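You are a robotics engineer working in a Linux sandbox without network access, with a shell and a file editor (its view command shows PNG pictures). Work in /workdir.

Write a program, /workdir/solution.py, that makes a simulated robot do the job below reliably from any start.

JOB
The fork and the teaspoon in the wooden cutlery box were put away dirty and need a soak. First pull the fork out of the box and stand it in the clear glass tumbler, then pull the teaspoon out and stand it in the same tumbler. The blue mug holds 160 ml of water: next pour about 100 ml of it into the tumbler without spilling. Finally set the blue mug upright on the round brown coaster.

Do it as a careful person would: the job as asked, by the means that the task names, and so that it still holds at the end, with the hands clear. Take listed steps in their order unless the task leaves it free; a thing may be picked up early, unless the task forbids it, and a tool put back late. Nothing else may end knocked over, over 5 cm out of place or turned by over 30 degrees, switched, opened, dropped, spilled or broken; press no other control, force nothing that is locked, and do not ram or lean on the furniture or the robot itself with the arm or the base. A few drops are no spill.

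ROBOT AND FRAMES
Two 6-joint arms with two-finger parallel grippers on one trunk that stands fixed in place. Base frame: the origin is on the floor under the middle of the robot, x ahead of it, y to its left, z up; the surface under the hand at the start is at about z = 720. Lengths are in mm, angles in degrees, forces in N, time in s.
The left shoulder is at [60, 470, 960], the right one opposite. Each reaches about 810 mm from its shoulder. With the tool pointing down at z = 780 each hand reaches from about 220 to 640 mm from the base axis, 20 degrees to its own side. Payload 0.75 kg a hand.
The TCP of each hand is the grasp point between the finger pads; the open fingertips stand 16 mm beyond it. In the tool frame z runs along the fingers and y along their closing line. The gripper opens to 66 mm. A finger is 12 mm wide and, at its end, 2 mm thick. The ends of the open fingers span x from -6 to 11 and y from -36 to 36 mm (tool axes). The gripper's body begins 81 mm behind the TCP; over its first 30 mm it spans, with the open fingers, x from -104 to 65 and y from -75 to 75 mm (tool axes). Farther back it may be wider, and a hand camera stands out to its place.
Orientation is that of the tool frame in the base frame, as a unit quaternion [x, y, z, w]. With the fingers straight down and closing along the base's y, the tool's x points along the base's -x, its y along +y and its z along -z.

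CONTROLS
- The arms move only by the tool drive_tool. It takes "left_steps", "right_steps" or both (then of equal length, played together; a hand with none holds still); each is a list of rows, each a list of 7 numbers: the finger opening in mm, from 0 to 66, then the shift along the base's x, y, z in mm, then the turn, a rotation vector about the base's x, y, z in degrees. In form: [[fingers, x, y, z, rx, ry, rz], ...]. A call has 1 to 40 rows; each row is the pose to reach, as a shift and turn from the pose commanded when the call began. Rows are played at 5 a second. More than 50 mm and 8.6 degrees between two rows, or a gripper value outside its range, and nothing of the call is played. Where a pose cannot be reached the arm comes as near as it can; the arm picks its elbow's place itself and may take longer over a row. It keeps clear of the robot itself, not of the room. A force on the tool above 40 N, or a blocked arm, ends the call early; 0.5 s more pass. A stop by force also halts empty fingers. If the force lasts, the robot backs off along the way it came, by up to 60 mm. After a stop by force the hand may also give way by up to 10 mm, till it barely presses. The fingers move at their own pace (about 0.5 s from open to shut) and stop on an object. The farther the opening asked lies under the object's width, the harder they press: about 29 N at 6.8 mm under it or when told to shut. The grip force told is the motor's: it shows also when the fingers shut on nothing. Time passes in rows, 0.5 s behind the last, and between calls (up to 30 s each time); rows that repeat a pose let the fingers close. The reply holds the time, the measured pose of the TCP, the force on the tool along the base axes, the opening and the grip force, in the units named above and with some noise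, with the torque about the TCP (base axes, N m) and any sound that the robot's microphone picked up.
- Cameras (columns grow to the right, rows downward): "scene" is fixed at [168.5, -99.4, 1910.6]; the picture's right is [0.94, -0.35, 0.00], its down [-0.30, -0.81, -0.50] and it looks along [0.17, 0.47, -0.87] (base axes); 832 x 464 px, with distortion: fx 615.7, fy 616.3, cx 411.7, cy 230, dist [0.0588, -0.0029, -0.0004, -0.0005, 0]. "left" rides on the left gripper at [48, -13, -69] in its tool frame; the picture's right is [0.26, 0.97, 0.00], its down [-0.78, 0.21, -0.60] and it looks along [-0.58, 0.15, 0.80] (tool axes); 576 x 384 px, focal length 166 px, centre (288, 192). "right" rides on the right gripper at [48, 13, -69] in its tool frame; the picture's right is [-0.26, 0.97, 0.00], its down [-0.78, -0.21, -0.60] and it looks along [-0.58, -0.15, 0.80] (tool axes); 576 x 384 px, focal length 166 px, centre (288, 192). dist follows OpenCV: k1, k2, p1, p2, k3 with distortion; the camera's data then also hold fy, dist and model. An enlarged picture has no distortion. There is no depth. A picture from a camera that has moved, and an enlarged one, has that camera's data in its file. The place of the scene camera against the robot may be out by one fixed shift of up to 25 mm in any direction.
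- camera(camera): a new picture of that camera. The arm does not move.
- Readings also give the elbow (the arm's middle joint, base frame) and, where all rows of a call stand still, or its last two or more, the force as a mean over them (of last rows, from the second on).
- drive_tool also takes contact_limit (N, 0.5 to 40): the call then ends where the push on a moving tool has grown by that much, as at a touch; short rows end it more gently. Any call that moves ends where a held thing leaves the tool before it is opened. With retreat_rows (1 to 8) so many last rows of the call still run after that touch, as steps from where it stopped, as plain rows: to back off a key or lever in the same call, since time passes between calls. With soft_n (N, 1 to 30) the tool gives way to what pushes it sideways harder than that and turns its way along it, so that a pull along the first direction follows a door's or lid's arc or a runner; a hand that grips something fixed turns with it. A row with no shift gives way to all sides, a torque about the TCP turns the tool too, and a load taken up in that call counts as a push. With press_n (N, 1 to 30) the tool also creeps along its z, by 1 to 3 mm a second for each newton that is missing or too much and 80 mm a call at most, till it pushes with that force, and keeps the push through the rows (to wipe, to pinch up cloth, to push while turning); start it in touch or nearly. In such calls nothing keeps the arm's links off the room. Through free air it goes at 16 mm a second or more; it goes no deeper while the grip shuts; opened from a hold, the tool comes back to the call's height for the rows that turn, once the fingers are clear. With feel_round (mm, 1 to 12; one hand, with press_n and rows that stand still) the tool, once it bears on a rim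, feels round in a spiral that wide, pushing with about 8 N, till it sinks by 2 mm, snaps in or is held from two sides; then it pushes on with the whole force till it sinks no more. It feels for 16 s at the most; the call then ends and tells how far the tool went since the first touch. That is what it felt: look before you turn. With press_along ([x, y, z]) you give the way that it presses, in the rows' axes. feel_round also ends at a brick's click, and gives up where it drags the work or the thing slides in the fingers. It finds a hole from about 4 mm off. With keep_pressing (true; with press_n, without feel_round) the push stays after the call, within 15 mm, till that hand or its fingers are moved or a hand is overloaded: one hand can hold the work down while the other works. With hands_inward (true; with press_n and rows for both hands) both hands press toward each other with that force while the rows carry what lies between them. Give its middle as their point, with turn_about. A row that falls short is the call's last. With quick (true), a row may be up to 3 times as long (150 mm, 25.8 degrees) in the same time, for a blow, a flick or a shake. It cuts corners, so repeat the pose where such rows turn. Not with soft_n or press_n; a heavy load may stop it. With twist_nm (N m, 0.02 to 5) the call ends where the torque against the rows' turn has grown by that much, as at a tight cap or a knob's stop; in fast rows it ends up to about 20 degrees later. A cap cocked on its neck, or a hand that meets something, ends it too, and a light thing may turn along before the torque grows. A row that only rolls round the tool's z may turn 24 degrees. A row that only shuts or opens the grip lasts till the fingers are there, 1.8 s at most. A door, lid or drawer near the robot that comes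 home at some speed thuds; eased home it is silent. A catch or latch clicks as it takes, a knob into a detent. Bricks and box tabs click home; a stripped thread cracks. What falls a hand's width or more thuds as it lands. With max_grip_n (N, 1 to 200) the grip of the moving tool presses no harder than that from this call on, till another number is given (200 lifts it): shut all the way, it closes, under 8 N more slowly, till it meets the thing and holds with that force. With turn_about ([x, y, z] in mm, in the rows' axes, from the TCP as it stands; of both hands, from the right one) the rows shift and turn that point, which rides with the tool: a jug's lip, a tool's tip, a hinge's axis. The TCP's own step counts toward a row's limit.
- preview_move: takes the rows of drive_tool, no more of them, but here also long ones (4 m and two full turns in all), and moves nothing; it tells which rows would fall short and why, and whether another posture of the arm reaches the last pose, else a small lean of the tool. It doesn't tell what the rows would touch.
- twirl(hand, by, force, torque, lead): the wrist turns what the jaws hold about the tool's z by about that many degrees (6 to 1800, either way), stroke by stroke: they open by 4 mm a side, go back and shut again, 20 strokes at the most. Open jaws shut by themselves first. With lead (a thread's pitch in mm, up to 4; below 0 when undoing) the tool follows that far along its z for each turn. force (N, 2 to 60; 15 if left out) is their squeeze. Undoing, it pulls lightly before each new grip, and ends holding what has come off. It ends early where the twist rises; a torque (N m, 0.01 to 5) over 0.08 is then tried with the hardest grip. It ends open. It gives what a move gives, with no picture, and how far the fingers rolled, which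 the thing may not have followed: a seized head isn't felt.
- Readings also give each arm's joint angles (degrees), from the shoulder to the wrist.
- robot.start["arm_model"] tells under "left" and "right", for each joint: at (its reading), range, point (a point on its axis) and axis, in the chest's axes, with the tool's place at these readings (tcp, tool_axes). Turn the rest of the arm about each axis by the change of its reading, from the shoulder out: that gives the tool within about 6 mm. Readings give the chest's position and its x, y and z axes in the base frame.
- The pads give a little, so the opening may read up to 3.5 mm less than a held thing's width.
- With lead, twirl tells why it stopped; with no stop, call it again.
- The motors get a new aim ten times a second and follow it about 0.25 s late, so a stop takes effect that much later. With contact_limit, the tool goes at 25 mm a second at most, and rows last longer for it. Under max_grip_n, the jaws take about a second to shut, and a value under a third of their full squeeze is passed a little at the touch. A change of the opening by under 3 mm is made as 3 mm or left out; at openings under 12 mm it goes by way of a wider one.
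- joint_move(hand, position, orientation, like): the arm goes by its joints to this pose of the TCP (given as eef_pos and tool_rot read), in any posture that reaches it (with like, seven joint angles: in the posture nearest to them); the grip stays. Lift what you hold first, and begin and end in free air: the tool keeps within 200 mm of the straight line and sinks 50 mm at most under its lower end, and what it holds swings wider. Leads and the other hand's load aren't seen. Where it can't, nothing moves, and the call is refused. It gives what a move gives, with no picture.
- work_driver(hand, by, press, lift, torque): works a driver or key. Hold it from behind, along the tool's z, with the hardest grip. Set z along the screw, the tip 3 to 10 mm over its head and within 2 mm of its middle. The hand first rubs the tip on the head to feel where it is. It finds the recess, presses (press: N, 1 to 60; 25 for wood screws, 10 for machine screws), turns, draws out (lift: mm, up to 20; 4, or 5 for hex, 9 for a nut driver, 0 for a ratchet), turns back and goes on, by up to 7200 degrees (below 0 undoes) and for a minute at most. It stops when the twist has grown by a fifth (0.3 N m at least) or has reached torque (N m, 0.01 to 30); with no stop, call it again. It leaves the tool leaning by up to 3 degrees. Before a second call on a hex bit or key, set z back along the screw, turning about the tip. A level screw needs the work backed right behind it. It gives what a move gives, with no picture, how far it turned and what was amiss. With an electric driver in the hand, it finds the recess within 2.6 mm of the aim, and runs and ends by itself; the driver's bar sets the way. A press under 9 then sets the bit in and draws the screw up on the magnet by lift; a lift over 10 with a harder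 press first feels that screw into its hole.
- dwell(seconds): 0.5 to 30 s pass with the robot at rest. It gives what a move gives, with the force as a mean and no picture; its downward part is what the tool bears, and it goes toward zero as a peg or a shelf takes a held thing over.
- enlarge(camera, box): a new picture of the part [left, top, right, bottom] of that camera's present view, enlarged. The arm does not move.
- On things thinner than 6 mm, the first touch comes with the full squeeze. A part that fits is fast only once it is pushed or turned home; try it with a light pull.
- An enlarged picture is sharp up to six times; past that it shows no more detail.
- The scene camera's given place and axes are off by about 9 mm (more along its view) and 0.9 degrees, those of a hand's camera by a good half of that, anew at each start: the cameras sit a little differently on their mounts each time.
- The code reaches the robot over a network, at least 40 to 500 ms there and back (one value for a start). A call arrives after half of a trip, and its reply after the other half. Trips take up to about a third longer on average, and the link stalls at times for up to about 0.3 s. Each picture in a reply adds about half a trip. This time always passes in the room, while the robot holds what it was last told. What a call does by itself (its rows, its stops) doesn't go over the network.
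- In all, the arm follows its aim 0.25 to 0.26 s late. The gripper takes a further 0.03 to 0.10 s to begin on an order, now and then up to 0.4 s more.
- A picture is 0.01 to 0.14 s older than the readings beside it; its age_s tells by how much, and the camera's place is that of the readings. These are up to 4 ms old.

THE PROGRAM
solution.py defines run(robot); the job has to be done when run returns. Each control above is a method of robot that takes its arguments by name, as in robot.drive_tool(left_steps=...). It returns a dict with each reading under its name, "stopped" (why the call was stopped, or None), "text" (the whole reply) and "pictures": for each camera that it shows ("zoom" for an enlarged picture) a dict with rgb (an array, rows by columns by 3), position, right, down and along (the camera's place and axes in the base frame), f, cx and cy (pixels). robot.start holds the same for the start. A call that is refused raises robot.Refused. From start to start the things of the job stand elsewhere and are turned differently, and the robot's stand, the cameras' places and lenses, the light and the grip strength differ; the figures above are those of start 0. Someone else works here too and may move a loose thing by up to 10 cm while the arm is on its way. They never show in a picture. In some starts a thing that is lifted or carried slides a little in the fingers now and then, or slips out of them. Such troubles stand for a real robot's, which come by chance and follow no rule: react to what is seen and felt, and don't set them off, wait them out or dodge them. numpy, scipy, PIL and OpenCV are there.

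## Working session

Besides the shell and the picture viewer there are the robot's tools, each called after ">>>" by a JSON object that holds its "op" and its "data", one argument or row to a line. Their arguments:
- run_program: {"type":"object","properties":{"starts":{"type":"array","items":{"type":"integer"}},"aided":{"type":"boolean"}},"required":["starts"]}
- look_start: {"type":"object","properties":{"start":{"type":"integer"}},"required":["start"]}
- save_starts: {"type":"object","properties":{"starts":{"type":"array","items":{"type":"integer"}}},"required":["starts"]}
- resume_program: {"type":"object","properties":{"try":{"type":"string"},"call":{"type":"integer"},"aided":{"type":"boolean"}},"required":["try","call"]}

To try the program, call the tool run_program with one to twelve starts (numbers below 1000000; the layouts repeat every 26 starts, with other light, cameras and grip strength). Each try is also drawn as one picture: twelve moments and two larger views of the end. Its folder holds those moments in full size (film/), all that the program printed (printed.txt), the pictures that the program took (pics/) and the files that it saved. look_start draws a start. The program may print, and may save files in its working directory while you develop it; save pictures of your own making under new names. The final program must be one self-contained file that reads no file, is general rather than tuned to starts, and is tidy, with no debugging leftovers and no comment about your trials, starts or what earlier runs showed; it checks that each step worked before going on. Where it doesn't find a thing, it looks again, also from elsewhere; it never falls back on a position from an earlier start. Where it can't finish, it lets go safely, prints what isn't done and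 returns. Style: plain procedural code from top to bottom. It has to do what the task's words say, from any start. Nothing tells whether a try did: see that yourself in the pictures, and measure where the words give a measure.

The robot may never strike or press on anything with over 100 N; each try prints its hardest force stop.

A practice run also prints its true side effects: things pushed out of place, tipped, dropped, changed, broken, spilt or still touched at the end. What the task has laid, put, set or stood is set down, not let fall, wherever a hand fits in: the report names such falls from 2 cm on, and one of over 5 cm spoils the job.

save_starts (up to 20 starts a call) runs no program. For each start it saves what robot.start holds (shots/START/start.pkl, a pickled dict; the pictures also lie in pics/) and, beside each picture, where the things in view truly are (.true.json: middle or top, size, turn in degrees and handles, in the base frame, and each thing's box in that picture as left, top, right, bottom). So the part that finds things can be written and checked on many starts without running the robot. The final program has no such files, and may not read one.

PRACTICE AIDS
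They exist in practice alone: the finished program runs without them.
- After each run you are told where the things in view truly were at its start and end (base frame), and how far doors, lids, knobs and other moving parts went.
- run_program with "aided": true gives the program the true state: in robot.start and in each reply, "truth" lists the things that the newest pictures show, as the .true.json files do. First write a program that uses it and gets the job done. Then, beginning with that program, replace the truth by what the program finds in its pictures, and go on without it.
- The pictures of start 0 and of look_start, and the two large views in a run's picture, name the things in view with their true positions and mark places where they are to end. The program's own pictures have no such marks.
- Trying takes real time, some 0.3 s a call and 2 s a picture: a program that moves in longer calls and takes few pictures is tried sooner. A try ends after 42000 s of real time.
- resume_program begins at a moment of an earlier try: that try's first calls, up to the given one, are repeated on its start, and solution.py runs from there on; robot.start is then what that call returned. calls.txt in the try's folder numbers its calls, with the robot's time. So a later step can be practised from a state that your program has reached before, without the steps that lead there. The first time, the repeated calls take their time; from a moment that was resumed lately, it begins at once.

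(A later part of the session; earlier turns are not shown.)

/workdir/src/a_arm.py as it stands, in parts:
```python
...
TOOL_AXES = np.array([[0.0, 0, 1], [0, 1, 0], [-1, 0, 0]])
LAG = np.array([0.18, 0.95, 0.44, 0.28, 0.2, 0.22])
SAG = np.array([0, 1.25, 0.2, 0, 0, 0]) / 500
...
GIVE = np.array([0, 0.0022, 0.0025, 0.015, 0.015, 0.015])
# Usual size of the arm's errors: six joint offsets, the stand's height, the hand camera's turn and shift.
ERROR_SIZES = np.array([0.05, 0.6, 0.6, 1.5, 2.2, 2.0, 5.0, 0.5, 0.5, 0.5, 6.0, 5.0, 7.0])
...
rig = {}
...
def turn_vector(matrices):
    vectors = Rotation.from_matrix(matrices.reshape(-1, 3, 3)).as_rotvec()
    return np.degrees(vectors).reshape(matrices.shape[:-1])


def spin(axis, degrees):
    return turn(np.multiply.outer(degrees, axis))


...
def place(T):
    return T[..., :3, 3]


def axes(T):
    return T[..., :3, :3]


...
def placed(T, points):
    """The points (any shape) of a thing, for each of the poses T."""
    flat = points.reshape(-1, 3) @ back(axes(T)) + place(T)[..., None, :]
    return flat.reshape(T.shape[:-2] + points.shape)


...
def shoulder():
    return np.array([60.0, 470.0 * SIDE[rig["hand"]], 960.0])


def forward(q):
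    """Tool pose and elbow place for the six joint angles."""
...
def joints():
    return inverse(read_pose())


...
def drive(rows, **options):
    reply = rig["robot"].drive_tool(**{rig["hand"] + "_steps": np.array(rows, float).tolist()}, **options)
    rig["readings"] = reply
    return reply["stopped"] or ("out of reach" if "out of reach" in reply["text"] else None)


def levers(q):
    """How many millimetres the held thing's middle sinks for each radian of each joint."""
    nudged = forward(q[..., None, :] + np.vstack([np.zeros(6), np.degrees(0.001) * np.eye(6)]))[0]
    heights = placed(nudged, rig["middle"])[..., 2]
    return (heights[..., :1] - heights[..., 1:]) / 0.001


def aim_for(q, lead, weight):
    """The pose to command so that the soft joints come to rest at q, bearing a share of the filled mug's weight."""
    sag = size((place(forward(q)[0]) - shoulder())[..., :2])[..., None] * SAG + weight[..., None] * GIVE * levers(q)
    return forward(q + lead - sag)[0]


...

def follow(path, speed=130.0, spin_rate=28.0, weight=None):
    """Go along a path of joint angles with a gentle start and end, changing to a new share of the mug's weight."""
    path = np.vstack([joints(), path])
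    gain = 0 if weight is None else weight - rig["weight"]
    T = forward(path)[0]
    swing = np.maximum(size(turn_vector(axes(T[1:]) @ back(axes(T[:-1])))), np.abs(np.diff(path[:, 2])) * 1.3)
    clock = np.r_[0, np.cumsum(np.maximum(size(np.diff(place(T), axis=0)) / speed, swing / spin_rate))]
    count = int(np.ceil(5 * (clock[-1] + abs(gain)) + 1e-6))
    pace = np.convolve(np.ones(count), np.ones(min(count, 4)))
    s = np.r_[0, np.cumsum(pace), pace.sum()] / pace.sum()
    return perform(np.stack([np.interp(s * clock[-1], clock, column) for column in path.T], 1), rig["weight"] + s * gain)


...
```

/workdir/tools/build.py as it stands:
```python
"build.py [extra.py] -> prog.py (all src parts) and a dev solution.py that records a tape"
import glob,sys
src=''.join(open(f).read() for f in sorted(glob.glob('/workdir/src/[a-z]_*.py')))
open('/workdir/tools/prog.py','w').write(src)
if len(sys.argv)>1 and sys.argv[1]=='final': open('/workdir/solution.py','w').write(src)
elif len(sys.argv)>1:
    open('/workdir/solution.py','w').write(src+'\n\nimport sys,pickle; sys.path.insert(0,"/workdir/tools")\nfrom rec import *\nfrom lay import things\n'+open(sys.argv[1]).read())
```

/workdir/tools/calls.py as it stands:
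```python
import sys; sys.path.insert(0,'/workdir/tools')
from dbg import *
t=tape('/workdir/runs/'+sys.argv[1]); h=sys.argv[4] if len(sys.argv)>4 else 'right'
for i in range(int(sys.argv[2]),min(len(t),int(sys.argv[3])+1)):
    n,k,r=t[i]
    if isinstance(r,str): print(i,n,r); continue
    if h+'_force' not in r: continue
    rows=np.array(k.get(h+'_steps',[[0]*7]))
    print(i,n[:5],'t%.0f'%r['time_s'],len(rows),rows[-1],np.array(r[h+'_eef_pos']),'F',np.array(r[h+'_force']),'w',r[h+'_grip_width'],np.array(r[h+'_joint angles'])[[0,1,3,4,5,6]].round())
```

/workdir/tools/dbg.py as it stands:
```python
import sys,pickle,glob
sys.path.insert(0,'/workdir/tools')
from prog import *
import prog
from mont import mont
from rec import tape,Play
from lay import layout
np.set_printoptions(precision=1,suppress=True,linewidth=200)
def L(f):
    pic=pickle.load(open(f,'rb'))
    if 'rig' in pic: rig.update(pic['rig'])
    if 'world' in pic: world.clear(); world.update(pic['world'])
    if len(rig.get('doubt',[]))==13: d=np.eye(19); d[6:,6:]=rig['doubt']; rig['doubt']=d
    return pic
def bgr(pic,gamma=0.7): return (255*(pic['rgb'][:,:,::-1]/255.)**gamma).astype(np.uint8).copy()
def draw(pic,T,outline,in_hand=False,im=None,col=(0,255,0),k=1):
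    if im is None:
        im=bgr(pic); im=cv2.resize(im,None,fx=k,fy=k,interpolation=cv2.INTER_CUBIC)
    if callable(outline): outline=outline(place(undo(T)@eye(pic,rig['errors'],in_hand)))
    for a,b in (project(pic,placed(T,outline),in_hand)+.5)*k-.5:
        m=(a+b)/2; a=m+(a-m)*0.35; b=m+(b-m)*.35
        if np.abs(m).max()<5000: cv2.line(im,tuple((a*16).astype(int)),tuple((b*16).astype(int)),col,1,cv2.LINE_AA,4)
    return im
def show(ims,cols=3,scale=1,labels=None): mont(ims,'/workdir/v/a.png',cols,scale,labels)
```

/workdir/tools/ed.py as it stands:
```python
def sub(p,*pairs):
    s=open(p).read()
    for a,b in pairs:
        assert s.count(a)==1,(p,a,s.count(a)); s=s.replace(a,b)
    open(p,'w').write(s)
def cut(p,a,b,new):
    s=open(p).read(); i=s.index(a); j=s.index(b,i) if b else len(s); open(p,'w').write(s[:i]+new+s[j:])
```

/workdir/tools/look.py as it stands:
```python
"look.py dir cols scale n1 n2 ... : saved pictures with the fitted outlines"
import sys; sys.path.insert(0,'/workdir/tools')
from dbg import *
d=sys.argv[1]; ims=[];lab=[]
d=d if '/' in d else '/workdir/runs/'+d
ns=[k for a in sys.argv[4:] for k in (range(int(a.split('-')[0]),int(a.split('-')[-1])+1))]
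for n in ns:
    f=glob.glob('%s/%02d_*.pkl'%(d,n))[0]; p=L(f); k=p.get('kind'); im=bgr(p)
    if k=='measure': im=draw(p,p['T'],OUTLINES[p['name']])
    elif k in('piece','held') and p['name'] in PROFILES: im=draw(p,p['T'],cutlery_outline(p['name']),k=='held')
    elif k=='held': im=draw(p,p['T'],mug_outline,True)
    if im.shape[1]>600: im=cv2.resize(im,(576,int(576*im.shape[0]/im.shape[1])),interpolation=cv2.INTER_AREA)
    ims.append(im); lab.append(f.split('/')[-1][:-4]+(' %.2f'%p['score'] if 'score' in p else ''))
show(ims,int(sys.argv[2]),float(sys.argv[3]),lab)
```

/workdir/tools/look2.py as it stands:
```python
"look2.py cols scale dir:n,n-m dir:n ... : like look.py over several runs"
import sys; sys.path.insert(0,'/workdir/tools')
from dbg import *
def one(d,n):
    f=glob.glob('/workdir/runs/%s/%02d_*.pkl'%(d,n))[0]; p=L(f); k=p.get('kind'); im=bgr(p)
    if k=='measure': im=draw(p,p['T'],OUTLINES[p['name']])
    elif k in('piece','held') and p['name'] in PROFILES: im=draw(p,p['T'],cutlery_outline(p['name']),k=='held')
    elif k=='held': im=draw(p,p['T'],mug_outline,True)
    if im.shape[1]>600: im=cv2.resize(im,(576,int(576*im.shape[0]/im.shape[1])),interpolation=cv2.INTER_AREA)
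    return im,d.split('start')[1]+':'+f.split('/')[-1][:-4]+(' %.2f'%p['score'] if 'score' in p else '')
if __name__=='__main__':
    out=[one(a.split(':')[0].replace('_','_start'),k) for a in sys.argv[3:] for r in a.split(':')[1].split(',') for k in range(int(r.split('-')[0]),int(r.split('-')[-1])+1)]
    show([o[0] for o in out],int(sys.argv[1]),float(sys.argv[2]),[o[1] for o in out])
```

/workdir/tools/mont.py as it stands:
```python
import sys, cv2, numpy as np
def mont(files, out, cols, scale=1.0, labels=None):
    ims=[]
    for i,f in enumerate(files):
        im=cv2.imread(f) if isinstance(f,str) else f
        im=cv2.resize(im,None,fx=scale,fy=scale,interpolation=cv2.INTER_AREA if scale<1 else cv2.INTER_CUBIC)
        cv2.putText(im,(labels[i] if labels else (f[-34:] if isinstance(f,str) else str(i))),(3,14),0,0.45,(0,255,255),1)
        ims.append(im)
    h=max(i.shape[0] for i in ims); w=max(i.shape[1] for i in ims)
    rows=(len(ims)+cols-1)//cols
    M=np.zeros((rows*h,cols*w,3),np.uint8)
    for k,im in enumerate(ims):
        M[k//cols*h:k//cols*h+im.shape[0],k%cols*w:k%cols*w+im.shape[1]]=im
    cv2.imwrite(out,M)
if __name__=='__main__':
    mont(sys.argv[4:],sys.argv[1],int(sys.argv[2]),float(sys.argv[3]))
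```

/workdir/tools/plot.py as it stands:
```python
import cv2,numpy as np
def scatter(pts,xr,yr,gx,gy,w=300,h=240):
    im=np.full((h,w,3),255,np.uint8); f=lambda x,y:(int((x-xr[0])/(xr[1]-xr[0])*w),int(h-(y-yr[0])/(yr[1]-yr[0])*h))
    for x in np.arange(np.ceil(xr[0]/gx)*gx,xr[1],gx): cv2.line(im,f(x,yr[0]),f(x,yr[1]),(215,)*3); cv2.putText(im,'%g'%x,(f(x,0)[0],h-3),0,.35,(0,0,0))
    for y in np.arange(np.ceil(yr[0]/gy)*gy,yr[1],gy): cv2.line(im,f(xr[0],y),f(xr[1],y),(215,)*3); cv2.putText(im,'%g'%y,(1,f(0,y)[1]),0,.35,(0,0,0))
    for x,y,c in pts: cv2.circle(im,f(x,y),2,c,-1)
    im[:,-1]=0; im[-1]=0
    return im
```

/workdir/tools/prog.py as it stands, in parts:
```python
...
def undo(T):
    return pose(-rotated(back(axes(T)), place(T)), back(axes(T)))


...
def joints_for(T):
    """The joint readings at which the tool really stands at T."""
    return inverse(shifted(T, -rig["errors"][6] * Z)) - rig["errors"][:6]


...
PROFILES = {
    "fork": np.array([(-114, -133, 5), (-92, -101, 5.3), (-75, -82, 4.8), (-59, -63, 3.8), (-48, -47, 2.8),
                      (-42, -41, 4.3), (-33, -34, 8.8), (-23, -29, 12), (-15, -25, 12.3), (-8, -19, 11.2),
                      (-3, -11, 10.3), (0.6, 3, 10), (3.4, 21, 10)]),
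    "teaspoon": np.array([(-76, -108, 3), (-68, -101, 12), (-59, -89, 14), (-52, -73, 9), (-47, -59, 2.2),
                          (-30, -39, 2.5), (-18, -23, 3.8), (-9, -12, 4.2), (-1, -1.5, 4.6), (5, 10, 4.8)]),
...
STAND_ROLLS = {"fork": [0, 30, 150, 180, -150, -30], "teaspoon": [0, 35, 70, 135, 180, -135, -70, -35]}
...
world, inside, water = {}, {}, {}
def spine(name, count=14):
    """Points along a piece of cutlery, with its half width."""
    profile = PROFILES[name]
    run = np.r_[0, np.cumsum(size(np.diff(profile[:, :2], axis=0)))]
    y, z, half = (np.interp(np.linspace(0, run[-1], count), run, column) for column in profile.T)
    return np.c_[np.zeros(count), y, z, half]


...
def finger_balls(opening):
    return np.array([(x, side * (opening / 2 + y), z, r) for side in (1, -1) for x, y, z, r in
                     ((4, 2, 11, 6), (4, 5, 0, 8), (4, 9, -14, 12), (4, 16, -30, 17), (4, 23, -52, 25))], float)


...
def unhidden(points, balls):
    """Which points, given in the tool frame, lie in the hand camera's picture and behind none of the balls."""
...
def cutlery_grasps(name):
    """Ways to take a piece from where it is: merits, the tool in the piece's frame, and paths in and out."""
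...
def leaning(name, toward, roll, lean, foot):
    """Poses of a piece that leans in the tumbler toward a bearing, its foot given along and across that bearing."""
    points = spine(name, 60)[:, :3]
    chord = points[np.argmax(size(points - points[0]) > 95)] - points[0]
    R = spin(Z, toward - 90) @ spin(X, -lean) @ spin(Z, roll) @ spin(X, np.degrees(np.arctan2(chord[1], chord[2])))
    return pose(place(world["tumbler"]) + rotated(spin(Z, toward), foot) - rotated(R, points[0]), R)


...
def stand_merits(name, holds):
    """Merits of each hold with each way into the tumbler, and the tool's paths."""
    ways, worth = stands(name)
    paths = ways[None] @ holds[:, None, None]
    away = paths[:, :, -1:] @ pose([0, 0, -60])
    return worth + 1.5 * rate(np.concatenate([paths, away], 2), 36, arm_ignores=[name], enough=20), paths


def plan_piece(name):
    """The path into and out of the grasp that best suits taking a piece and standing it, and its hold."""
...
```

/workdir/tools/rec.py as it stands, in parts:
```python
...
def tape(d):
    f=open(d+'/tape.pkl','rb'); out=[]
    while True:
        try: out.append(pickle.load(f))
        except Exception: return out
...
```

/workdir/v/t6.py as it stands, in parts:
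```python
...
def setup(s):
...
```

View /workdir/v/a.png

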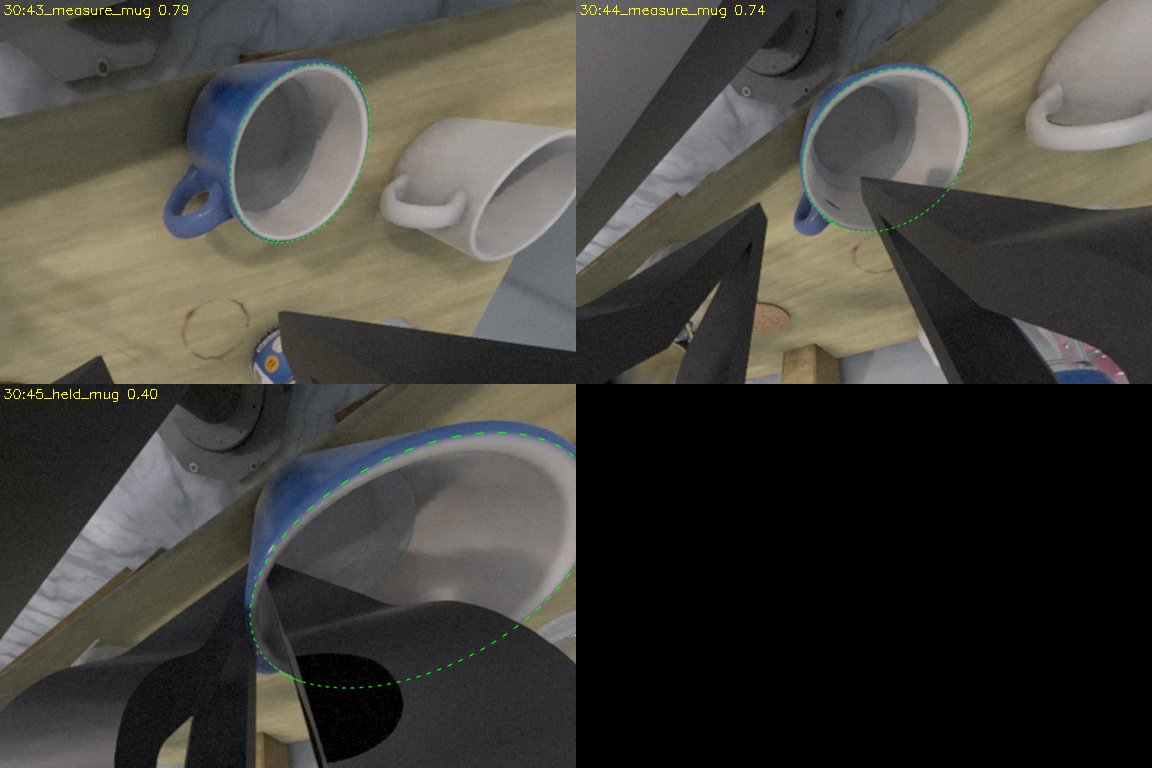

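```bash
cd /workdir && python3 - <<'E'
import sys; sys.path.insert(0,'tools')
from ed import *
p='src/a_arm.py'
cut(p,'LAG = np.array','# Usual size','''# Degrees that each joint gives for each millimetre that the hand, the elbow and the filled mug reach out.
HAND_SAG = np.array([0, 0.00225, 0.00143, 0, 0, 0])
ELBOW_SAG = np.array([0, 0.0018, -0.00143, 0, 0, 0])
MUG_SAG = np.array([0, 0.001, 0.0022, 0.015, 0.015, 0.015])
# Degrees by which friction holds each joint back, and how much that grows with its sag.
LAG = np.array([0.16, 0.53, 0.46, 0.25, 0.25, 0.18])
LAG_GROWTH = np.array([0, 0.48, 0, 0, 0, 0])
''')
cut(p,'def aim_for','def follow','''def strain(q, weight):
    """How far each joint sags under the arm and a share of the filled mug's weight, and how far it lags."""
    T, elbow = forward(q)
    outward = spin(Z, q[..., 0])[..., 0]
    hand, elbow = (((point - shoulder()) * outward).sum(-1, keepdims=True) for point in (placed(T, -130 * Z), elbow))
    sag = hand * HAND_SAG + elbow * ELBOW_SAG + weight[..., None] * levers(q) * MUG_SAG
    return sag, LAG + LAG_GROWTH * np.abs(sag)


def perform(steps, weights):
    """Play joint angles, five a second from the present ones on, leading each joint by its lag and sag.

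    Returns why the move was stopped, or None.
    """
    sags, lags = strain(steps, weights)
    leads = [rig["lead"]]
    for change, lag in zip(np.diff(steps, axis=0), lags[1:]):
        leads.append(np.clip(leads[-1] + np.clip(8 * change, -0.8, 0.8), -lag, lag))
    aims = forward(steps + leads - sags)[0]
    for first in range(0, len(aims) - 1, 40):
        start, ends = aims[first], aims[first + 1:first + 41]
        stopped = drive(np.c_[np.full(len(ends), rig["opening"]), place(ends) - place(start),
                              turn_vector(axes(ends) @ axes(start).T)])
        if stopped:
            rig.update(lead=np.minimum(*strain(joints(), weights[first])), weight=weights[first])
            return stopped
    rig.update(lead=np.clip(leads[-1] + 0.5 * (steps[-1] - joints()), -lags[-1], lags[-1]), weight=weights[-1])
    return None


''')
E
python3 tools/build.py; cat v/t22.py v/t23.py; for s in 26 29 34 40 50 51 27 30; do echo == $s; grep -h "lifted\|grasp \|slid\|held fork\|held teaspoon\|TRUTH" runs/031_start$s/log.txt | sed 's/  */ /g' | cut -c1-130 | head -22; done
```

```text
import sys; sys.path.insert(0,'tools')
from dbg import *
def trace(d):
    t=tape(d); out=[]
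    hand='left' if int(d.split('start')[1])%26==0 else 'right'; take_hand(hand)
    rig['readings']=t[0]; cmd=read_pose(); qprev=joints(); mug=False
    log=open(d+'/log.txt').read(); import re
    m=re.search(r'c(\d+) t\d+ held mug',log); c0=int(m[1]) if m else 9999
    m=re.search(r'c(\d+) t\d+ snap set',log); c1=int(m[1])-3 if m else 9999
    for n,(name,kw,r) in enumerate(t[1:],1):
        if name!='drive_tool' or hand+'_steps' not in kw: continue
        rows=np.array(kw[hand+'_steps']); T=pose(place(cmd)+rows[:,1:4],turn(rows[:,4:])@axes(cmd))
        rig['readings']=r; qc=inverse(T); q=joints()
        if r['stopped'] or 'out of reach' in r['text']: break
        cmd=T[-1]; out.append((n,q,qc[-1]-q,q-qprev,c0<n<c1,np.array(reading('force')),np.array(reading('ft_torque')),qc)); qprev=q
    return out
def torques(q,F,M):
    J=forward(q+np.vstack([np.zeros(6),np.degrees(0.001)*np.eye(6)]))[0]
    return (place(J[1:])-place(J[0]))@F+np.radians(turn_vector(axes(J[1:])@axes(J[0]).T))/0.001@M
if __name__=='__main__':
  from plot import scatter
  ds=['031_start%d'%s for s in (27,29,50,40,34,51)]; ims=[[],[],[],[]]
  for k,d in enumerate(ds):
    P=[[],[],[],[]]
    for n,q,off,dq,mug,F,M,qc in trace('runs/'+d):
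        T,el=forward(q); r=size((place(T)-axes(T)[:,2]*130-shoulder())[:2]); r3=r-size((el-shoulder())[:2])*np.sign(q[1]+BEND)
        c=(0,0,255) if mug else (255,0,0); tau=torques(q,F,M)
        P[0].append((r,off[1],c)); P[1].append((r3,off[2],c)); P[2].append((off[1],tau[1],c)); P[3].append((off[2],tau[2],c))
    ims[0].append(scatter(P[0],(100,680),(-8,2),100,1)); ims[1].append(scatter(P[1],(0,400),(-4,2),100,1)); ims[2].append(scatter(P[2],(-8,2),(-12,16),1,4)); ims[3].append(scatter(P[3],(-4,2),(-6,8),1,2))
  show(sum(ims,[]),6,1)
import sys,re; sys.path.insert(0,'v')
from t22 import *
from scipy.optimize import least_squares
from plot import scatter
ds=['031_start%d'%s for s in (27,29,50,40,34,51,30)]+['029_start%d'%s for s in (1,2,5,8,11)]
def lev(q):
    T,el=forward(q); c=place(T)-axes(T)[...,2]*130-shoulder(); u=rotated(spin(Z,q[...,0]),X); r=(c*u).sum(-1); e=((el-shoulder())*u).sum(-1)
    return r,e
P2=[];P3=[];rows=[]
for d in ds:
    tr=trace('runs/'+d); q=np.array([t[1] for t in tr]); C=forward(np.array([t[7][-1] for t in tr]))[0]; mug=np.array([t[4] for t in tr])
    D=[]
    for t in tr:
        c=t[7]; dd=np.zeros(6)
        for j in range(6):
            s=c[:,j]; 
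            up=s[-1]-s.min()>5 and s[-1]>=s[s.argmin():].max()-0.02; dn=s.max()-s[-1]>5 and s[-1]<=s[s.argmax():].min()+0.02
            dd[j]=int(up)-int(dn)
        D.append(dd)
    D=np.array(D); r,e=lev(q)
    def offs(x): return inverse(pose(place(C)+x[:3],axes(C)@turn(x[3:6])))-q
    def res(x):
        o=offs(x)-D*x[6:12]; g=(r+0.8*e)/600; o[:,1]+=g*x[12]-D[:,1]*g*x[13]; o[:,2]+=x[14]*(r-e)/300
        return np.r_[o[(D!=0)&~mug[:,None]],x[:3]/20,x[3:6]/3]
    s=least_squares(res,np.zeros(15),loss='soft_l1',f_scale=.3); x=s.x; o=offs(x)
    print(d[4:],np.round(x[:3]),np.round(x[6:],2).tolist(),'rms %.2f'%np.std(s.fun))
    for i in range(len(q)):
        if D[i,1]: P2.append((r[i]+.8*e[i],o[i,1],(0,0,255) if mug[i] else (255,0,0)))
        if D[i,2]: P3.append((r[i]-e[i],o[i,2],(0,0,255) if mug[i] else (255,0,0)))
show([scatter(P2,(100,900),(-7,3),100,1,600,400),scatter(P3,(100,400),(-4,3),100,1,600,400)],2,1)
== 26
 24 c79 t139 grasp fork [ 16.8 39.7 72.9 -29.3 56.1 21.5] steep 72.0
 25 c83 t146 slid [ 0.4 1. -1. ]
 25 c85 t152 lifted 4.5 30.2
 25 c87 t153 held fork 0.61 [5.1 0.1 0.8] moved [-1.7 0.7 1.6] [ 4.3 -2.5 0.1] 
 28 c95 t168 held fork 0.66 [4.8 0.3 0.7] moved [0.3 0.3 0.1] [-2.4 0.7 -0.3] 
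 29 c97 t175 slid [-0. -0. 0.2]
 TRUTH c101 fork [343. 380. 822.] -> [336. 384. 809.] -18.0
 37 c120 t220 grasp teaspoon [ 16.5 44.4 78.6 -60.6 41.2 -136.9] steep 56.0
 38 c123 t226 slid [ 0.6 -1.1 0.4]
 TRUTH c125 cutlery box [646. 475. 767.] -> [642. 477. 767.] -85.0
 38 c125 t232 lifted 1.8 31.0
 38 c127 t233 held teaspoon 0.22 [6.1 0.5 4. ] moved [ 2.3 -0.2 0.6] [-2.9 -3.1 1.7] 
 40 c134 t252 held teaspoon 0.26 [ 5.7 4.5 -2. ] moved [-1.4 -1. 6.8] [-6.2 -0.4 1.1] 
 TRUTH c135 fork [336. 384. 809.] -> [334. 372. 811.] -14.0
 TRUTH c136 fork [334. 372. 811.] -> [327. 363. 814.] -26.0
 41 c136 t258 slid [ 0.3 -1.4 -1.8]
 TRUTH c140 fork [327. 363. 814.] -> [330. 371. 808.] -39.0
 TRUTH c140 teaspoon [294. 405. 798.] -> [299. 406. 788.] -26.0
 52 c162 t302 grasp mug [ 42.8 7.1 141.4 -1.8 31.9 13.2] slant -0 around -62 [ 1. -35.3 75. ]
 52 c164 t307 slid [-0.6 -0.2 -0.7]
 62 c199 t385 slid [ 0.4 1.5 -0.2]
== 29
 17 c54 t97 grasp fork [ 47.9 54.9 64.8 -85.3 42.7 -88.3] steep 24.0
 18 c57 t102 slid [ 0.3 0.2 -1.4]
 18 c59 t107 lifted 1.5 33.4
 18 c61 t108 held fork 0.19 [-0.1 -0.7 -0.2] moved [-4.5 0.1 -2.5] [3.3 0.9 0.2] 
 20 c67 t123 held fork 0.24 [-2.6 -0.8 -0.9] moved [-6.2 -0.3 -4.5] [2.9 6.3 0.5] 
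 21 c70 t131 slid [0.4 0.6 0.8]
 TRUTH c74 fork [ 263. -144. 819.] -> [ 261. -157. 808.] -109.0
 29 c93 t167 grasp teaspoon [ 39.7 59.5 51.4 -57.8 36.6 36.6] steep 32.0
 30 c99 t176 slid [-0.1 -1. -0.5]
 30 c101 t181 lifted 0.0 30.2
 30 c103 t182 held teaspoon 0.79 [ 3.6 -0. 3.2] moved [0.4 0.1 0.2] [-2. -0.7 0. ] 
 32 c109 t198 held teaspoon 0.74 [ 3.1 -0.6 2.9] moved [-0. -0.2 0.8] [-2.2 -0.8 -0.6] 
 TRUTH c111 fork [ 261. -157. 808.] -> [ 257. -155. 809.] -110.0
 33 c112 t205 slid [-1.1 0.5 -1.6]
 TRUTH c116 teaspoon [ 267. -129. 803.] -> [ 266. -129. 791.] -4.0
 44 c138 t249 grasp mug [ 63.3 48.7 70.1 25.8 27.4 135.6] slant 36 around -98 [-53.2 33.5 65.2]
 44 c141 t255 slid [ 0.1 -0.3 -0.7]
 TRUTH c162 teaspoon [ 266. -129. 791.] -> [ 265. -115. 787.] -24.0
 58 c185 t346 slid [-1. 1.1 1. ]
== 34
 17 c54 t103 grasp fork [ 51.1 54.1 64.7 -81.4 52.6 91.1] steep 24.0
 18 c57 t109 slid [ 1.2 -0.8 0.3]
 18 c59 t114 lifted 1.3 32.9
 18 c61 t116 held fork 0.54 [3.2 1.9 3.8] moved [ 1. 1.9 -0.1] [-2.5 -5.2 -3.1] 
 20 c68 t135 held fork 0.48 [1.5 1.9 3.4] moved [0.5 0.4 1.7] [ 1.2 -1.2 -1.2] 
 21 c70 t142 slid [1.9 0.1 0.3]
 TRUTH c74 fork [ 434. -191. 821.] -> [ 429. -181. 809.] -145.0
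 29 c93 t186 grasp teaspoon [ 40.7 50.4 70.3 -70.6 28.8 51.2] steep 24.0
 30 c97 t194 slid [-0.2 1. 0.9]
 30 c99 t199 lifted 0.0 31.4
 30 c101 t201 held teaspoon 0.68 [4.3 0.2 3.1] moved [-0. 0. -0.3] [-3. 0.1 -0.2] 
 32 c107 t217 held teaspoon 0.72 [5.3 0.8 3.3] moved [-0.2 -0. -1.2] [-1.1 1. 0.6] 
 TRUTH c108 fork [ 429. -181. 809.] -> [ 432. -185. 809.] -141.0
 33 c109 t223 slid [-0.6 0.9 -1.2]
 TRUTH c113 teaspoon [ 462. -142. 800.] -> [ 458. -145. 788.] -148.0
 44 c135 t270 grasp mug [58.8 42.4 78.3 20.2 66.6 63.2] slant 20 around -44 [-29.4 34.3 74.4]
 44 c139 t277 slid [-1.7 -1.7 -3.6]
 57 c181 t364 slid [-0.8 -2.1 -4.8]
== 40
 17 c54 t106 grasp fork [ 47.2 49.8 68.7 -73.5 48.6 86. ] steep 32.0
 18 c57 t112 slid [1.3 0.4 0.3]
 18 c59 t118 lifted 1.4 33.2
 18 c61 t119 held fork 0.44 [ 9. -0.4 3.2] moved [-2.5 -1.5 -4.1] [-1.6 3.1 -0.7] 
 20 c68 t138 held fork 0.43 [ 6.6 -0.7 2. ] moved [-2.3 -1.1 -1.4] [-0.9 1. -1.4] 
 21 c70 t144 slid [-0.1 0.1 0.1]
 TRUTH c74 fork [ 315. -158. 823.] -> [ 308. -157. 809.] -131.0
 29 c93 t188 grasp teaspoon [ 39.5 52.5 65.2 -64.4 37. 48.9] steep 32.0
 30 c96 t193 slid [-0.3 -0.7 0.9]
 30 c98 t199 lifted 0.9 32.8
 30 c100 t200 held teaspoon 0.73 [4. 0.3 3.4] moved [ 0.3 0.1 -0.4] [-2.5 -1.3 -0.6] 
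 32 c106 t215 held teaspoon 0.89 [ 3.5 -0.5 2.9] moved [-0.2 -0.3 1. ] [-1.2 -1.1 -0.8] 
 33 c109 t223 slid [ 0.3 -0. -0.6]
 TRUTH c113 fork [ 308. -157. 809.] -> [ 305. -154. 809.] -142.0
 TRUTH c113 teaspoon [ 326. -109. 796.] -> [ 327. -118. 788.] -117.0
 44 c135 t270 grasp mug [ 71.9 46. 70.6 -15. 49. -136.5] slant 20 around 64 [-29.4 -34.3 74.4]
 44 c136 t274 slid [ 0.8 -0.6 -0.1]
 TRUTH c137 mug [243. 78. 767.] -> [244. 84. 768.] -119.0
 54 c170 t341 slid [ 0.6 -0.5 0.1]
== 50
 19 c64 t110 grasp fork [ 45.4 52.5 64.3 -69.1 46.1 -99.9] steep 32.0
 20 c68 t117 slid [ 0.5 -0.2 -0.4]
 TRUTH c70 teaspoon [ 656. -170. 784.] -> [ 653. -166. 784.] -93.0
 TRUTH c70 cutlery box [ 632. -180. 767.] -> [ 627. -176. 767.] -91.0
 20 c70 t122 lifted 3.2 32.9
 20 c72 t123 held fork 0.15 [3.4 0.1 2.1] moved [-1.1 -0.1 0. ] [ 2.9 -2.1 -0.6] 
 22 c78 t136 held fork 0.22 [-0.3 -1.3 0.6] moved [-4.3 0.6 -2.7] [ 6.3 1.7 -2.7] 
 23 c80 t142 slid [ 1. -0.3 -1.6]
 TRUTH c84 fork [ 303. -140. 833.] -> [ 314. -155. 731.] -24.0
 31 c103 t183 grasp teaspoon [ 38. 54.3 67.2 -79.7 31.4 -115.7] steep 24.0
 32 c106 t188 slid [-1.1 -0.2 -0.7]
 32 c108 t193 lifted 1.3 33.0
 32 c110 t194 held teaspoon 0.28 [3.2 0.1 2.2] moved [-1.1 -0.3 -0.3] [13.9 1.8 1.5] 
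 34 c116 t209 held teaspoon 0.44 [ 2.7 -0.1 1.6] moved [-1.8 -0.3 -0.5] [13. 4.3 0.2] 
 35 c118 t215 slid [0. 0.8 0.7]
 TRUTH c122 teaspoon [ 338. -141. 804.] -> [ 337. -134. 788.] 76.0
 46 c144 t255 grasp mug [ 70.5 46.7 73.4 -20.1 27.2 -146.8] slant 36 around 128 [-53.2 -33.5 65.2]
 46 c145 t259 slid [ 0.2 -0.2 -0.2]
 TRUTH c146 mug [269. 114. 767.] -> [267. 121. 768.] -96.0
== 51
 17 c54 t100 grasp fork [ 46. 48.8 66.5 -55.3 50.8 72. ] steep 40.0
 18 c58 t107 slid [ 1.3 -0.2 -0.5]
 18 c60 t112 lifted 3.2 30.2
 18 c62 t113 held fork 0.53 [ 4.7 -0.8 4.4] moved [ 0.6 -1.2 -1.1] [ 1.7 -2.4 2.2] 
 20 c68 t130 held fork 0.58 [ 4.7 -1.2 4. ] moved [-0.3 -0.3 0.4] [-0.4 -1.5 0.9] 
 21 c70 t137 slid [-0.6 -0.1 -0.9]
 TRUTH c74 fork [ 418. -181. 828.] -> [ 414. -174. 809.] -142.0
 29 c93 t177 grasp teaspoon [ 41.3 53.6 66.5 -69.1 44.1 62.6] steep 32.0
 30 c97 t183 slid [ 0.1 0. -0.2]
 30 c99 t188 lifted 1.0 30.3
 30 c101 t190 held teaspoon 0.72 [4.1 0.7 3.9] moved [ 0.7 0.3 -0.8] [-2.9 0.2 1.2] 
 32 c107 t204 held teaspoon 0.71 [4.5 1.9 5.3] moved [ 1.1 0.5 -1.6] [-2.6 -1.3 0.4] 
 TRUTH c108 fork [ 414. -174. 809.] -> [ 417. -178. 809.] -139.0
 33 c109 t210 slid [-0.6 0.9 1.4]
 TRUTH c113 teaspoon [ 450. -153. 806.] -> [ 451. -152. 787.] 162.0
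 44 c135 t255 grasp mug [ 56.9 30.3 99.5 4.9 51.1 -44.8] slant -0 around 88 [ 1. -35.3 75. ]
 44 c138 t261 slid [0.4 0.2 0.4]
 56 c176 t333 slid [-0. 0.1 0.1]
== 27
 17 c54 t107 grasp fork [ 54.2 62.2 54.4 -85.6 51.6 -82.5] steep 16.0
 18 c57 t112 slid [ 0.9 -1. 0.5]
 18 c59 t117 lifted 2.4 32.8
 18 c61 t118 held fork 0.39 [4.9 0.8 4.4] moved [ 1.6 -0.7 0.7] [15.1 0.7 -0.3] 
 20 c67 t135 held fork 0.29 [ 2.3 -0.6 3.1] moved [-0.4 0.2 -1.7] [2.6 0.7 1.5] 
 21 c69 t141 slid [ 0.6 -0.1 1.4]
 TRUTH c73 fork [ 250. -194. 825.] -> [ 254. -201. 809.] -110.0
 29 c92 t181 grasp teaspoon [ 45.5 60. 59.2 -85. 33.6 -107.1] steep 16.0
 30 c97 t190 slid [-0. 0.1 -0.4]
 30 c99 t195 lifted 1.0 33.1
 30 c101 t196 held teaspoon 0.45 [4.9 1.5 1.8] moved [-0.9 -0.6 1.8] [0.3 7. 0.5] 
 32 c108 t217 held teaspoon 0.37 [ 3.1 -1.7 4.1] moved [ 0.8 0.8 -2. ] [ 0.9 -3.2 -0.2] 
 TRUTH c109 fork [ 254. -201. 809.] -> [ 261. -207. 810.] -121.0
 TRUTH c110 fork [ 261. -207. 810.] -> [ 260. -204. 813.] -133.0
 33 c110 t224 slid [-1.1 -1. -0.6]
 TRUTH c114 fork [ 260. -204. 813.] -> [ 253. -199. 809.] -121.0
 TRUTH c114 teaspoon [ 266. -152. 800.] -> [ 257. -156. 790.] -107.0
 44 c136 t269 grasp mug [ 72. 51.4 64.1 -16.8 31. -146.9] slant 36 around -68 [-53.2 33.5 65.2]
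 44 c140 t277 slid [-0.1 -1.4 -3.6]
== 30
 17 c54 t113 grasp fork [ 35.9 44.7 67.4 -41.6 58.7 57.1] steep 56.0
 18 c58 t120 slid [0. 0.1 0. ]
 18 c60 t126 lifted 4.4 29.8
 18 c62 t127 held fork 0.66 [ 4.4 -0.2 2.5] moved [-0.6 -0.1 0.2] [ 4.6 -3.6 0.4] 
 21 c70 t145 held fork 0.65 [ 5.1 -0.3 2.2] moved [-0.7 -0.1 -0. ] [-0.4 0.6 -1.8] 
 22 c72 t152 slid [1.2 0.4 0.2]
 TRUTH c76 fork [ 238. -262. 825.] -> [ 238. -257. 808.] -136.0
 30 c95 t197 grasp teaspoon [ 32.4 50.4 66. -53.9 53.1 47.4] steep 48.0
 31 c101 t207 slid [-1.4 0.9 -0.4]
 31 c103 t212 lifted 1.5 30.3
 31 c105 t214 held teaspoon 0.78 [ 3.4 -0.2 3. ] moved [0.5 0. 0.5] [ 0.6 -1.2 0.1] 
 33 c111 t228 held teaspoon 0.80 [3.6 0.2 3.4] moved [ 0.1 0.2 -0.6] [-1.5 -0.1 -0.6] 
 TRUTH c113 fork [ 238. -257. 808.] -> [ 246. -267. 812.] -136.0
 34 c113 t235 slid [0.8 0. 0.3]
 TRUTH c117 fork [ 246. -267. 812.] -> [ 244. -262. 809.] -128.0
 TRUTH c117 teaspoon [ 270. -215. 799.] -> [ 264. -222. 788.] -139.0
 45 c139 t281 grasp mug [67.4 37.3 86.5 -0.3 57.3 92.5] slant -0 around -38 [ 1. 35.3 75. ]
 45 c143 t289 slid [ 0.5 -0.3 -2.8]
```

```bash
cd /workdir && python3 tools/look2.py 3 0.8 031_50:19,20,22,23,24 031_29:18 031_27:18 031_40:18 031_26:38
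```

```text
(no output)
```

View /workdir/v/a.png

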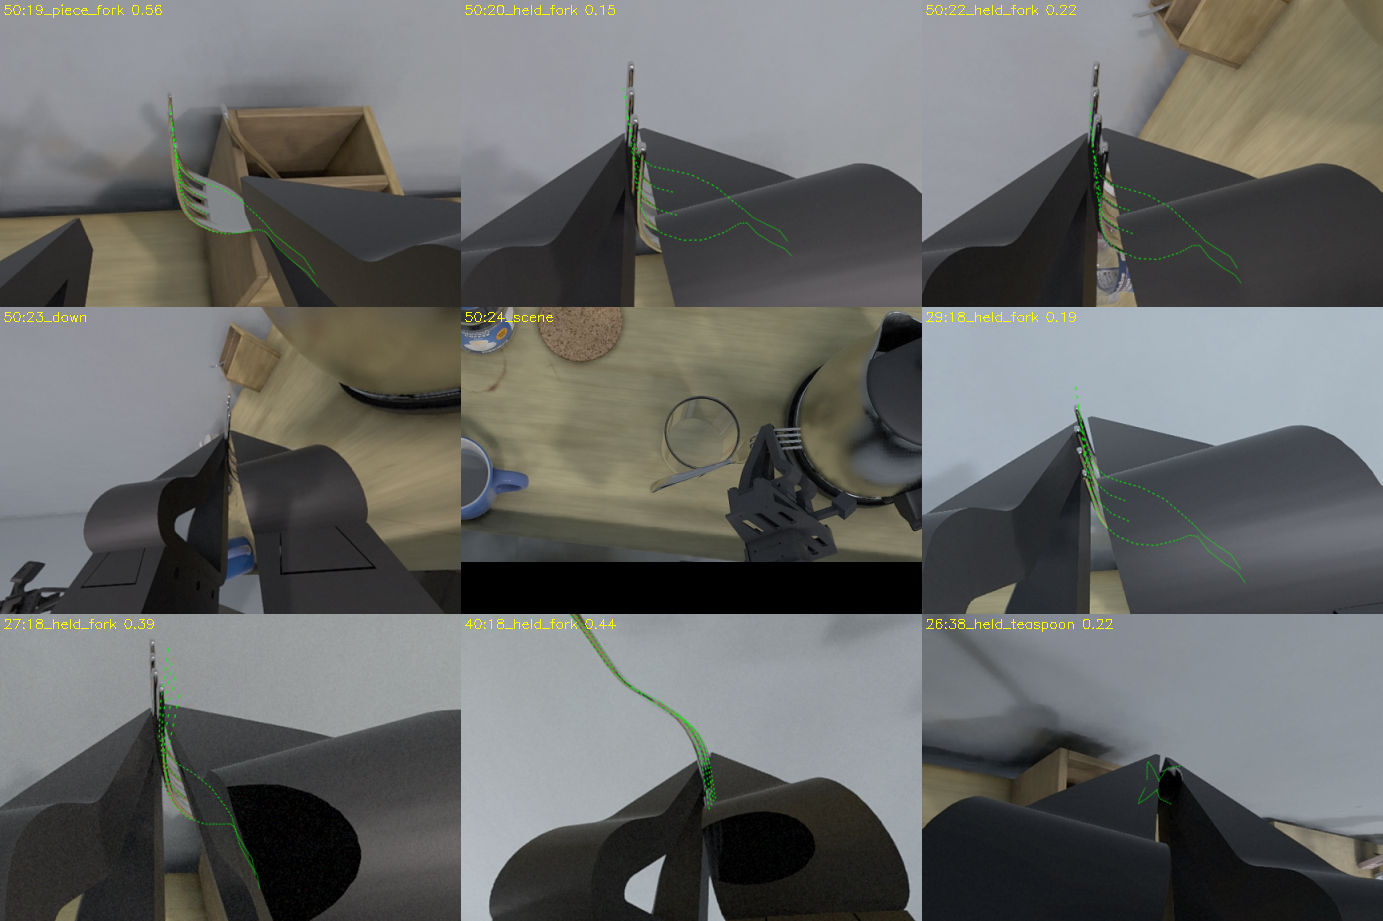

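```bash
cd /workdir && cat > v/t24.py <<'E'
import sys; sys.path.insert(0,'v')
from t6 import *
for s in map(int,sys.argv[1:]) if sys.argv[1:] else range(26):
    if s in(13,23): continue
    setup(s); out='%2d'%s
    for n in PROFILES:
        merit,holds,paths=cutlery_grasps(n); vis=unhidden(placed(undo(holds), spine(n)[:, :3]), finger_balls(3)).mean(-1)
        for sel in (vis>0.55,vis<=0.55):
            top=np.argsort(-merit+1e4*~sel)[:12]; sm=stand_merits(n,holds[top])[0].max(1); tot=1.5*merit[top]+sm; b=top[tot.argmax()]
            out+=' | v%.1f g%4.0f s%4.0f q3 %2.0f q6 %4.0f'%(vis[b],merit[b],sm[tot.argmax()],*joints_for(paths[b,3])[[2,5]])
        wi,hold=plan_piece(n); world.pop(n); inside.pop(n)
        sm,paths=stand_merits(n,hold[None]); j=sm.argmax(); R=STAND_ROLLS[n]
        world[n]=leaning(n,j//len(R)*15,180*(abs(R[j%len(R)])>90),40,[-29,0,13])
    print(out)
E
time python3 v/t24.py
```

```text
 0 | v0.9 g  34 s 163 q3 92 q6   38 | v0.4 g  29 s 163 q3 94 q6 -140 | v0.8 g  33 s  94 q3 85 q6   57 | v0.1 g  28 s  98 q3 80 q6 -138
 1 | v0.9 g-993 s 169 q3 12 q6   47 | v0.1 g  14 s 163 q3 55 q6  -83 | v0.9 g-993 s  83 q3 12 q6   39 | v0.1 g  13 s  72 q3 57 q6 -109
 2 | v0.9 g  34 s 158 q3 73 q6   56 | v0.5 g  31 s 158 q3 98 q6  118 | v0.6 g  32 s  83 q3 76 q6   70 | v0.1 g  28 s  94 q3 70 q6 -120
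 3 | v0.6 g  19 s 156 q3 57 q6   71 | v0.1 g  23 s 161 q3 63 q6  -89 | v0.8 g-994 s  74 q3 12 q6   31 | v0.1 g  17 s  71 q3 59 q6 -124
 4 | v0.9 g  34 s 169 q3 68 q6   56 | v0.5 g  31 s 169 q3 95 q6  114 | v0.8 g  32 s  93 q3 67 q6   46 | v0.5 g  31 s  91 q3 79 q6   82
 5 | v0.6 g  23 s 152 q3 57 q6   73 | v0.5 g  27 s 152 q3 64 q6   91 | v0.8 g-994 s  83 q3 12 q6   29 | v0.1 g  18 s  70 q3 61 q6 -123
 6 | v0.8 g  33 s 126 q3 70 q6   63 | v0.4 g  29 s 150 q3 65 q6 -130 | v0.6 g  31 s  93 q3 69 q6   53 | v0.5 g  30 s  92 q3 77 q6   70
 7 | v0.6 g  32 s 159 q3 69 q6   69 | v0.1 g  28 s 155 q3 85 q6  -58 | v0.6 g  22 s  95 q3 56 q6   44 | v0.5 g  27 s  95 q3 66 q6   60
 8 | v0.6 g  25 s 147 q3 62 q6   79 | v0.5 g  27 s 147 q3 65 q6   93 | v0.8 g-994 s  93 q3 12 q6   42 | v0.4 g  21 s  95 q3 71 q6   54
 9 | v0.9 g  34 s 162 q3 70 q6   57 | v0.4 g  30 s 162 q3 72 q6 -121 | v0.8 g  32 s  95 q3 69 q6   48 | v0.5 g  31 s  92 q3 80 q6   83
10 | v0.8 g  33 s 163 q3 65 q6   56 | v0.5 g  31 s 160 q3 86 q6  109 | v0.6 g  28 s  94 q3 62 q6   46 | v0.5 g  29 s  94 q3 71 q6   63
11 | v0.7 g  32 s 162 q3 69 q6 -129 | v0.4 g  30 s 162 q3 86 q6 -112 | v0.8 g  33 s  91 q3 80 q6   68 | v0.5 g  31 s  91 q3 93 q6   91
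12 | v0.9 g  34 s 144 q3 69 q6   54 | v0.4 g  30 s 151 q3 72 q6 -124 | v0.8 g  32 s  89 q3 67 q6   45 | v0.5 g  31 s  88 q3 79 q6   82
14 | v0.6 g  31 s 165 q3 65 q6   68 | v0.5 g  31 s 164 q3 76 q6  101 | v0.6 g  19 s  80 q3 56 q6   34 | v0.5 g  26 s  80 q3 67 q6   49
15 | v0.9 g  34 s 157 q3 70 q6   49 | v0.4 g  30 s 157 q3 73 q6 -129 | v0.8 g  32 s  90 q3 67 q6   40 | v0.5 g  31 s  89 q3 79 q6   82
16 | v0.8 g  33 s 167 q3 70 q6   63 | v0.5 g  31 s 163 q3 89 q6  110 | v0.6 g  31 s  88 q3 69 q6   54 | v0.5 g  30 s  85 q3 77 q6   70
17 | v0.6 g  32 s 163 q3 70 q6   86 | v0.5 g  31 s 163 q3 75 q6  100 | v0.6 g  20 s  84 q3 57 q6   36 | v0.1 g  24 s  89 q3 70 q6 -127
18 | v0.9 g  34 s 157 q3 69 q6   57 | v0.4 g  30 s 157 q3 72 q6 -122 | v0.8 g  32 s  87 q3 68 q6   47 | v0.5 g  31 s  87 q3 79 q6   82
19 | v0.6 g  32 s 150 q3 67 q6 -128 | v0.4 g  30 s 150 q3 76 q6 -119 | v0.8 g  33 s  84 q3 69 q6   60 | v0.1 g  28 s  90 q3 90 q6  -80
20 | v0.6 g  30 s 148 q3 64 q6   69 | v0.1 g  28 s 163 q3 75 q6  -78 | v0.6 g  19 s  89 q3 56 q6   36 | v0.5 g  26 s  89 q3 67 q6   51
21 | v0.8 g  32 s 156 q3 65 q6   54 | v0.5 g  31 s 156 q3 84 q6  107 | v0.6 g  27 s  80 q3 61 q6   47 | v0.5 g  29 s  76 q3 70 q6   64
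22 | v0.8 g  33 s 159 q3 65 q6   59 | v0.1 g  28 s 156 q3 91 q6  -46 | v0.6 g  29 s  94 q3 63 q6   49 | v0.5 g  30 s  94 q3 72 q6   65
24 | v0.6 g  28 s  87 q3 62 q6   78 | v0.5 g  29 s  89 q3 69 q6   94 | v0.8 g-994 s  79 q3 12 q6   36 | v0.1 g  17 s  78 q3 58 q6 -136
25 | v0.6 g  32 s 159 q3 66 q6   73 | v0.5 g  31 s 157 q3 78 q6  103 | v0.6 g  23 s  94 q3 60 q6   36 | v0.5 g  27 s  94 q3 66 q6   63
real	2m35.415s
user	4m3.191s
sys	0m12.674s
```

```bash
cd /workdir && ls v/exp*.py; cat v/exp7.py | head -30; python3 tools/calls.py 031_start50 64 72; python3 - <<'E'
import sys; sys.path.insert(0,'tools')
from dbg import *
t=tape('runs/031_start50')
for i in (64,68,69,70,72):
    print(i,[(x['name'],x['centre'],x.get('yaw'),x.get('size')) for x in t[i][2]['truth'] if x['name'] in('fork','cutlery box')])
print(np.array(t[70][1]['right_steps']))
E
```

```text
v/exp1.py
v/exp2.py
v/exp3.py
v/exp4.py
v/exp5.py
v/exp6.py
v/exp7.py
v/exp8.py
v/exp9.py
def side_cam(p,at):
    saved=dict(rig); take_hand('left'); d=at-p
    T=pose(p,facing(bearing(d),55,0)); follow(np.linspace(joints(),joints_for(shifted(T,30*Z)),8),170,30); follow(joints_for(T)[None],100,30)
    pic=wide_view(); u,v=project(pic,at); r=rig['readings']; rig.update(saved); rig['readings']=r
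    return [int(u-54),int(v-36),int(u+54),int(v+36)]
def _run(robot):
    restore(robot,'024_start3',50)
    box=side_cam(np.array([110,50,960.]),place(world['tumbler'])+[12,-5,95])
    pic,T,sc=sight_mug_in_hand(); rig['hold']=undo(T)
    heading=240
    def tip(first,last,rate):
        P=pour_poses(rig["hold"], heading, np.linspace(first, last, 12)[1:])
        play(joints_for(P @ rig["hold"]), 100, rate)
    def shot(tag):
        p=rig['robot'].enlarge(camera='left',box=box)['pictures']['zoom']; p['rgb']=p['rgb'][::-1,::-1]; keep(p,tag); say(N[0],tag,rig['readings']['time_s'],np.degrees(np.arccos((tool() @ undo(rig["hold"]))[2, 2])))
    slide(shifted(pour_poses(rig["hold"], heading, 0)@rig['hold'],15*Z))
    tip(0,44,14); shot('44'); t=44
    for n in (52,55,58,61,70):
        tip(t,n,10); t=n; shot('%d'%n); rest(0.5); shot('%db'%n); rest(1); shot('%dc'%n)
    rest(2); shot('end'); tip(t,0,14); shot('up'); sight_mug_in_hand()
65 dwell t112 1 [0 0 0 0 0 0 0] [560.7 -96.9 887. ] F [-11.7 -12.1   4.3] w 41.9 [ 50.  44.  73. -69.  49. -97.]
67 drive t116 12 [ 42.   49.2 -10.4 -32.8   0.1  -0.1  -0.3] [ 609.7 -107.5  853.9] F [-17.1 -15.7   5.3] w 41.9 [  45.   52.   64.  -69.   46. -100.]
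68 drive t117 4 [42.  -4.4  0.5 -6.1 -0.7  0.3  0.4] [ 609.  -108.2  850.9] F [4.6 3.4 3.3] w 41.9 [  45.   53.   64.  -69.   46. -100.]
69 drive t119 3 [0. 0. 0. 0. 0. 0. 0.] [ 609.9 -108.6  851.8] F [2.4 2.2 5.2] w 4.2 [  45.   53.   64.  -70.   46. -101.]
70 drive t122 14 [  0.  -41.5  14.3 122.7   2.2 -19.1  -1.4] [568.7 -91.3 945.1] F [ 7.9  8.  -6.4] w 3.2 [ 52.  43.  75. -89.  56. -81.]
71 dwell t123 1 [0 0 0 0 0 0 0] [568.7 -91.3 945.1] F [ 7.7  8.9 -6.6] w 3.2 [ 52.  43.  75. -90.  56. -81.]
64 [('fork', [609.0, -156.0, 804.0], 90.0, [195.0, 25.0, 22.0]), ('cutlery box', [632.0, -180.0, 767.0], -90.0, [84.0, 100.0, 95.0])]
68 [('fork', [609.0, -156.0, 804.0], 90.0, [195.0, 25.0, 22.0]), ('cutlery box', [632.0, -180.0, 767.0], -90.0, [84.0, 100.0, 95.0])]
69 [('fork', [609.0, -155.0, 805.0], 89.0, [195.0, 25.0, 22.0]), ('cutlery box', [632.0, -179.0, 767.0], -91.0, [84.0, 100.0, 95.0])]
70 [('fork', [578.0, -128.0, 893.0], 107.0, [195.0, 25.0, 22.0]), ('cutlery box', [627.0, -176.0, 767.0], -91.0, [84.0, 100.0, 95.0])]
72 [('fork', [578.0, -128.0, 892.0], 107.0, [195.0, 25.0, 22.0]), ('cutlery box', [627.0, -176.0, 767.0], -91.0, [84.0, 100.0, 95.0])]
[[  0.   -0.3   0.3  11.8   0.5  -1.   -0.4]
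 [  0.   -1.8   1.9  25.8   1.4  -2.4  -0.6]
 [  0.   -5.2   3.2  36.2   2.   -3.8  -0.9]
 [  0.   -9.7   4.6  46.2   2.4  -5.5  -1.1]
 [  0.  -13.9   5.8  56.4   2.3  -7.2  -1.2]
 [  0.  -18.1   7.1  66.7   2.3  -9.   -1.2]
 [  0.  -22.3   8.4  76.8   2.3 -10.8  -1.2]
 [  0.  -26.6   9.6  87.1   2.3 -12.6  -1.3]
 [  0.  -30.8  10.9  97.2   2.2 -14.4  -1.3]
 [  0.  -35.1  12.3 107.4   2.2 -16.3  -1.3]
 [  0.  -38.2  13.3 115.    2.2 -17.7  -1.3]
 [  0.  -40.4  14.  120.2   2.2 -18.6  -1.4]
 [  0.  -41.5  14.3 122.7   2.2 -19.1  -1.4]
 [  0.  -41.5  14.3 122.7   2.2 -19.1  -1.4]]
```

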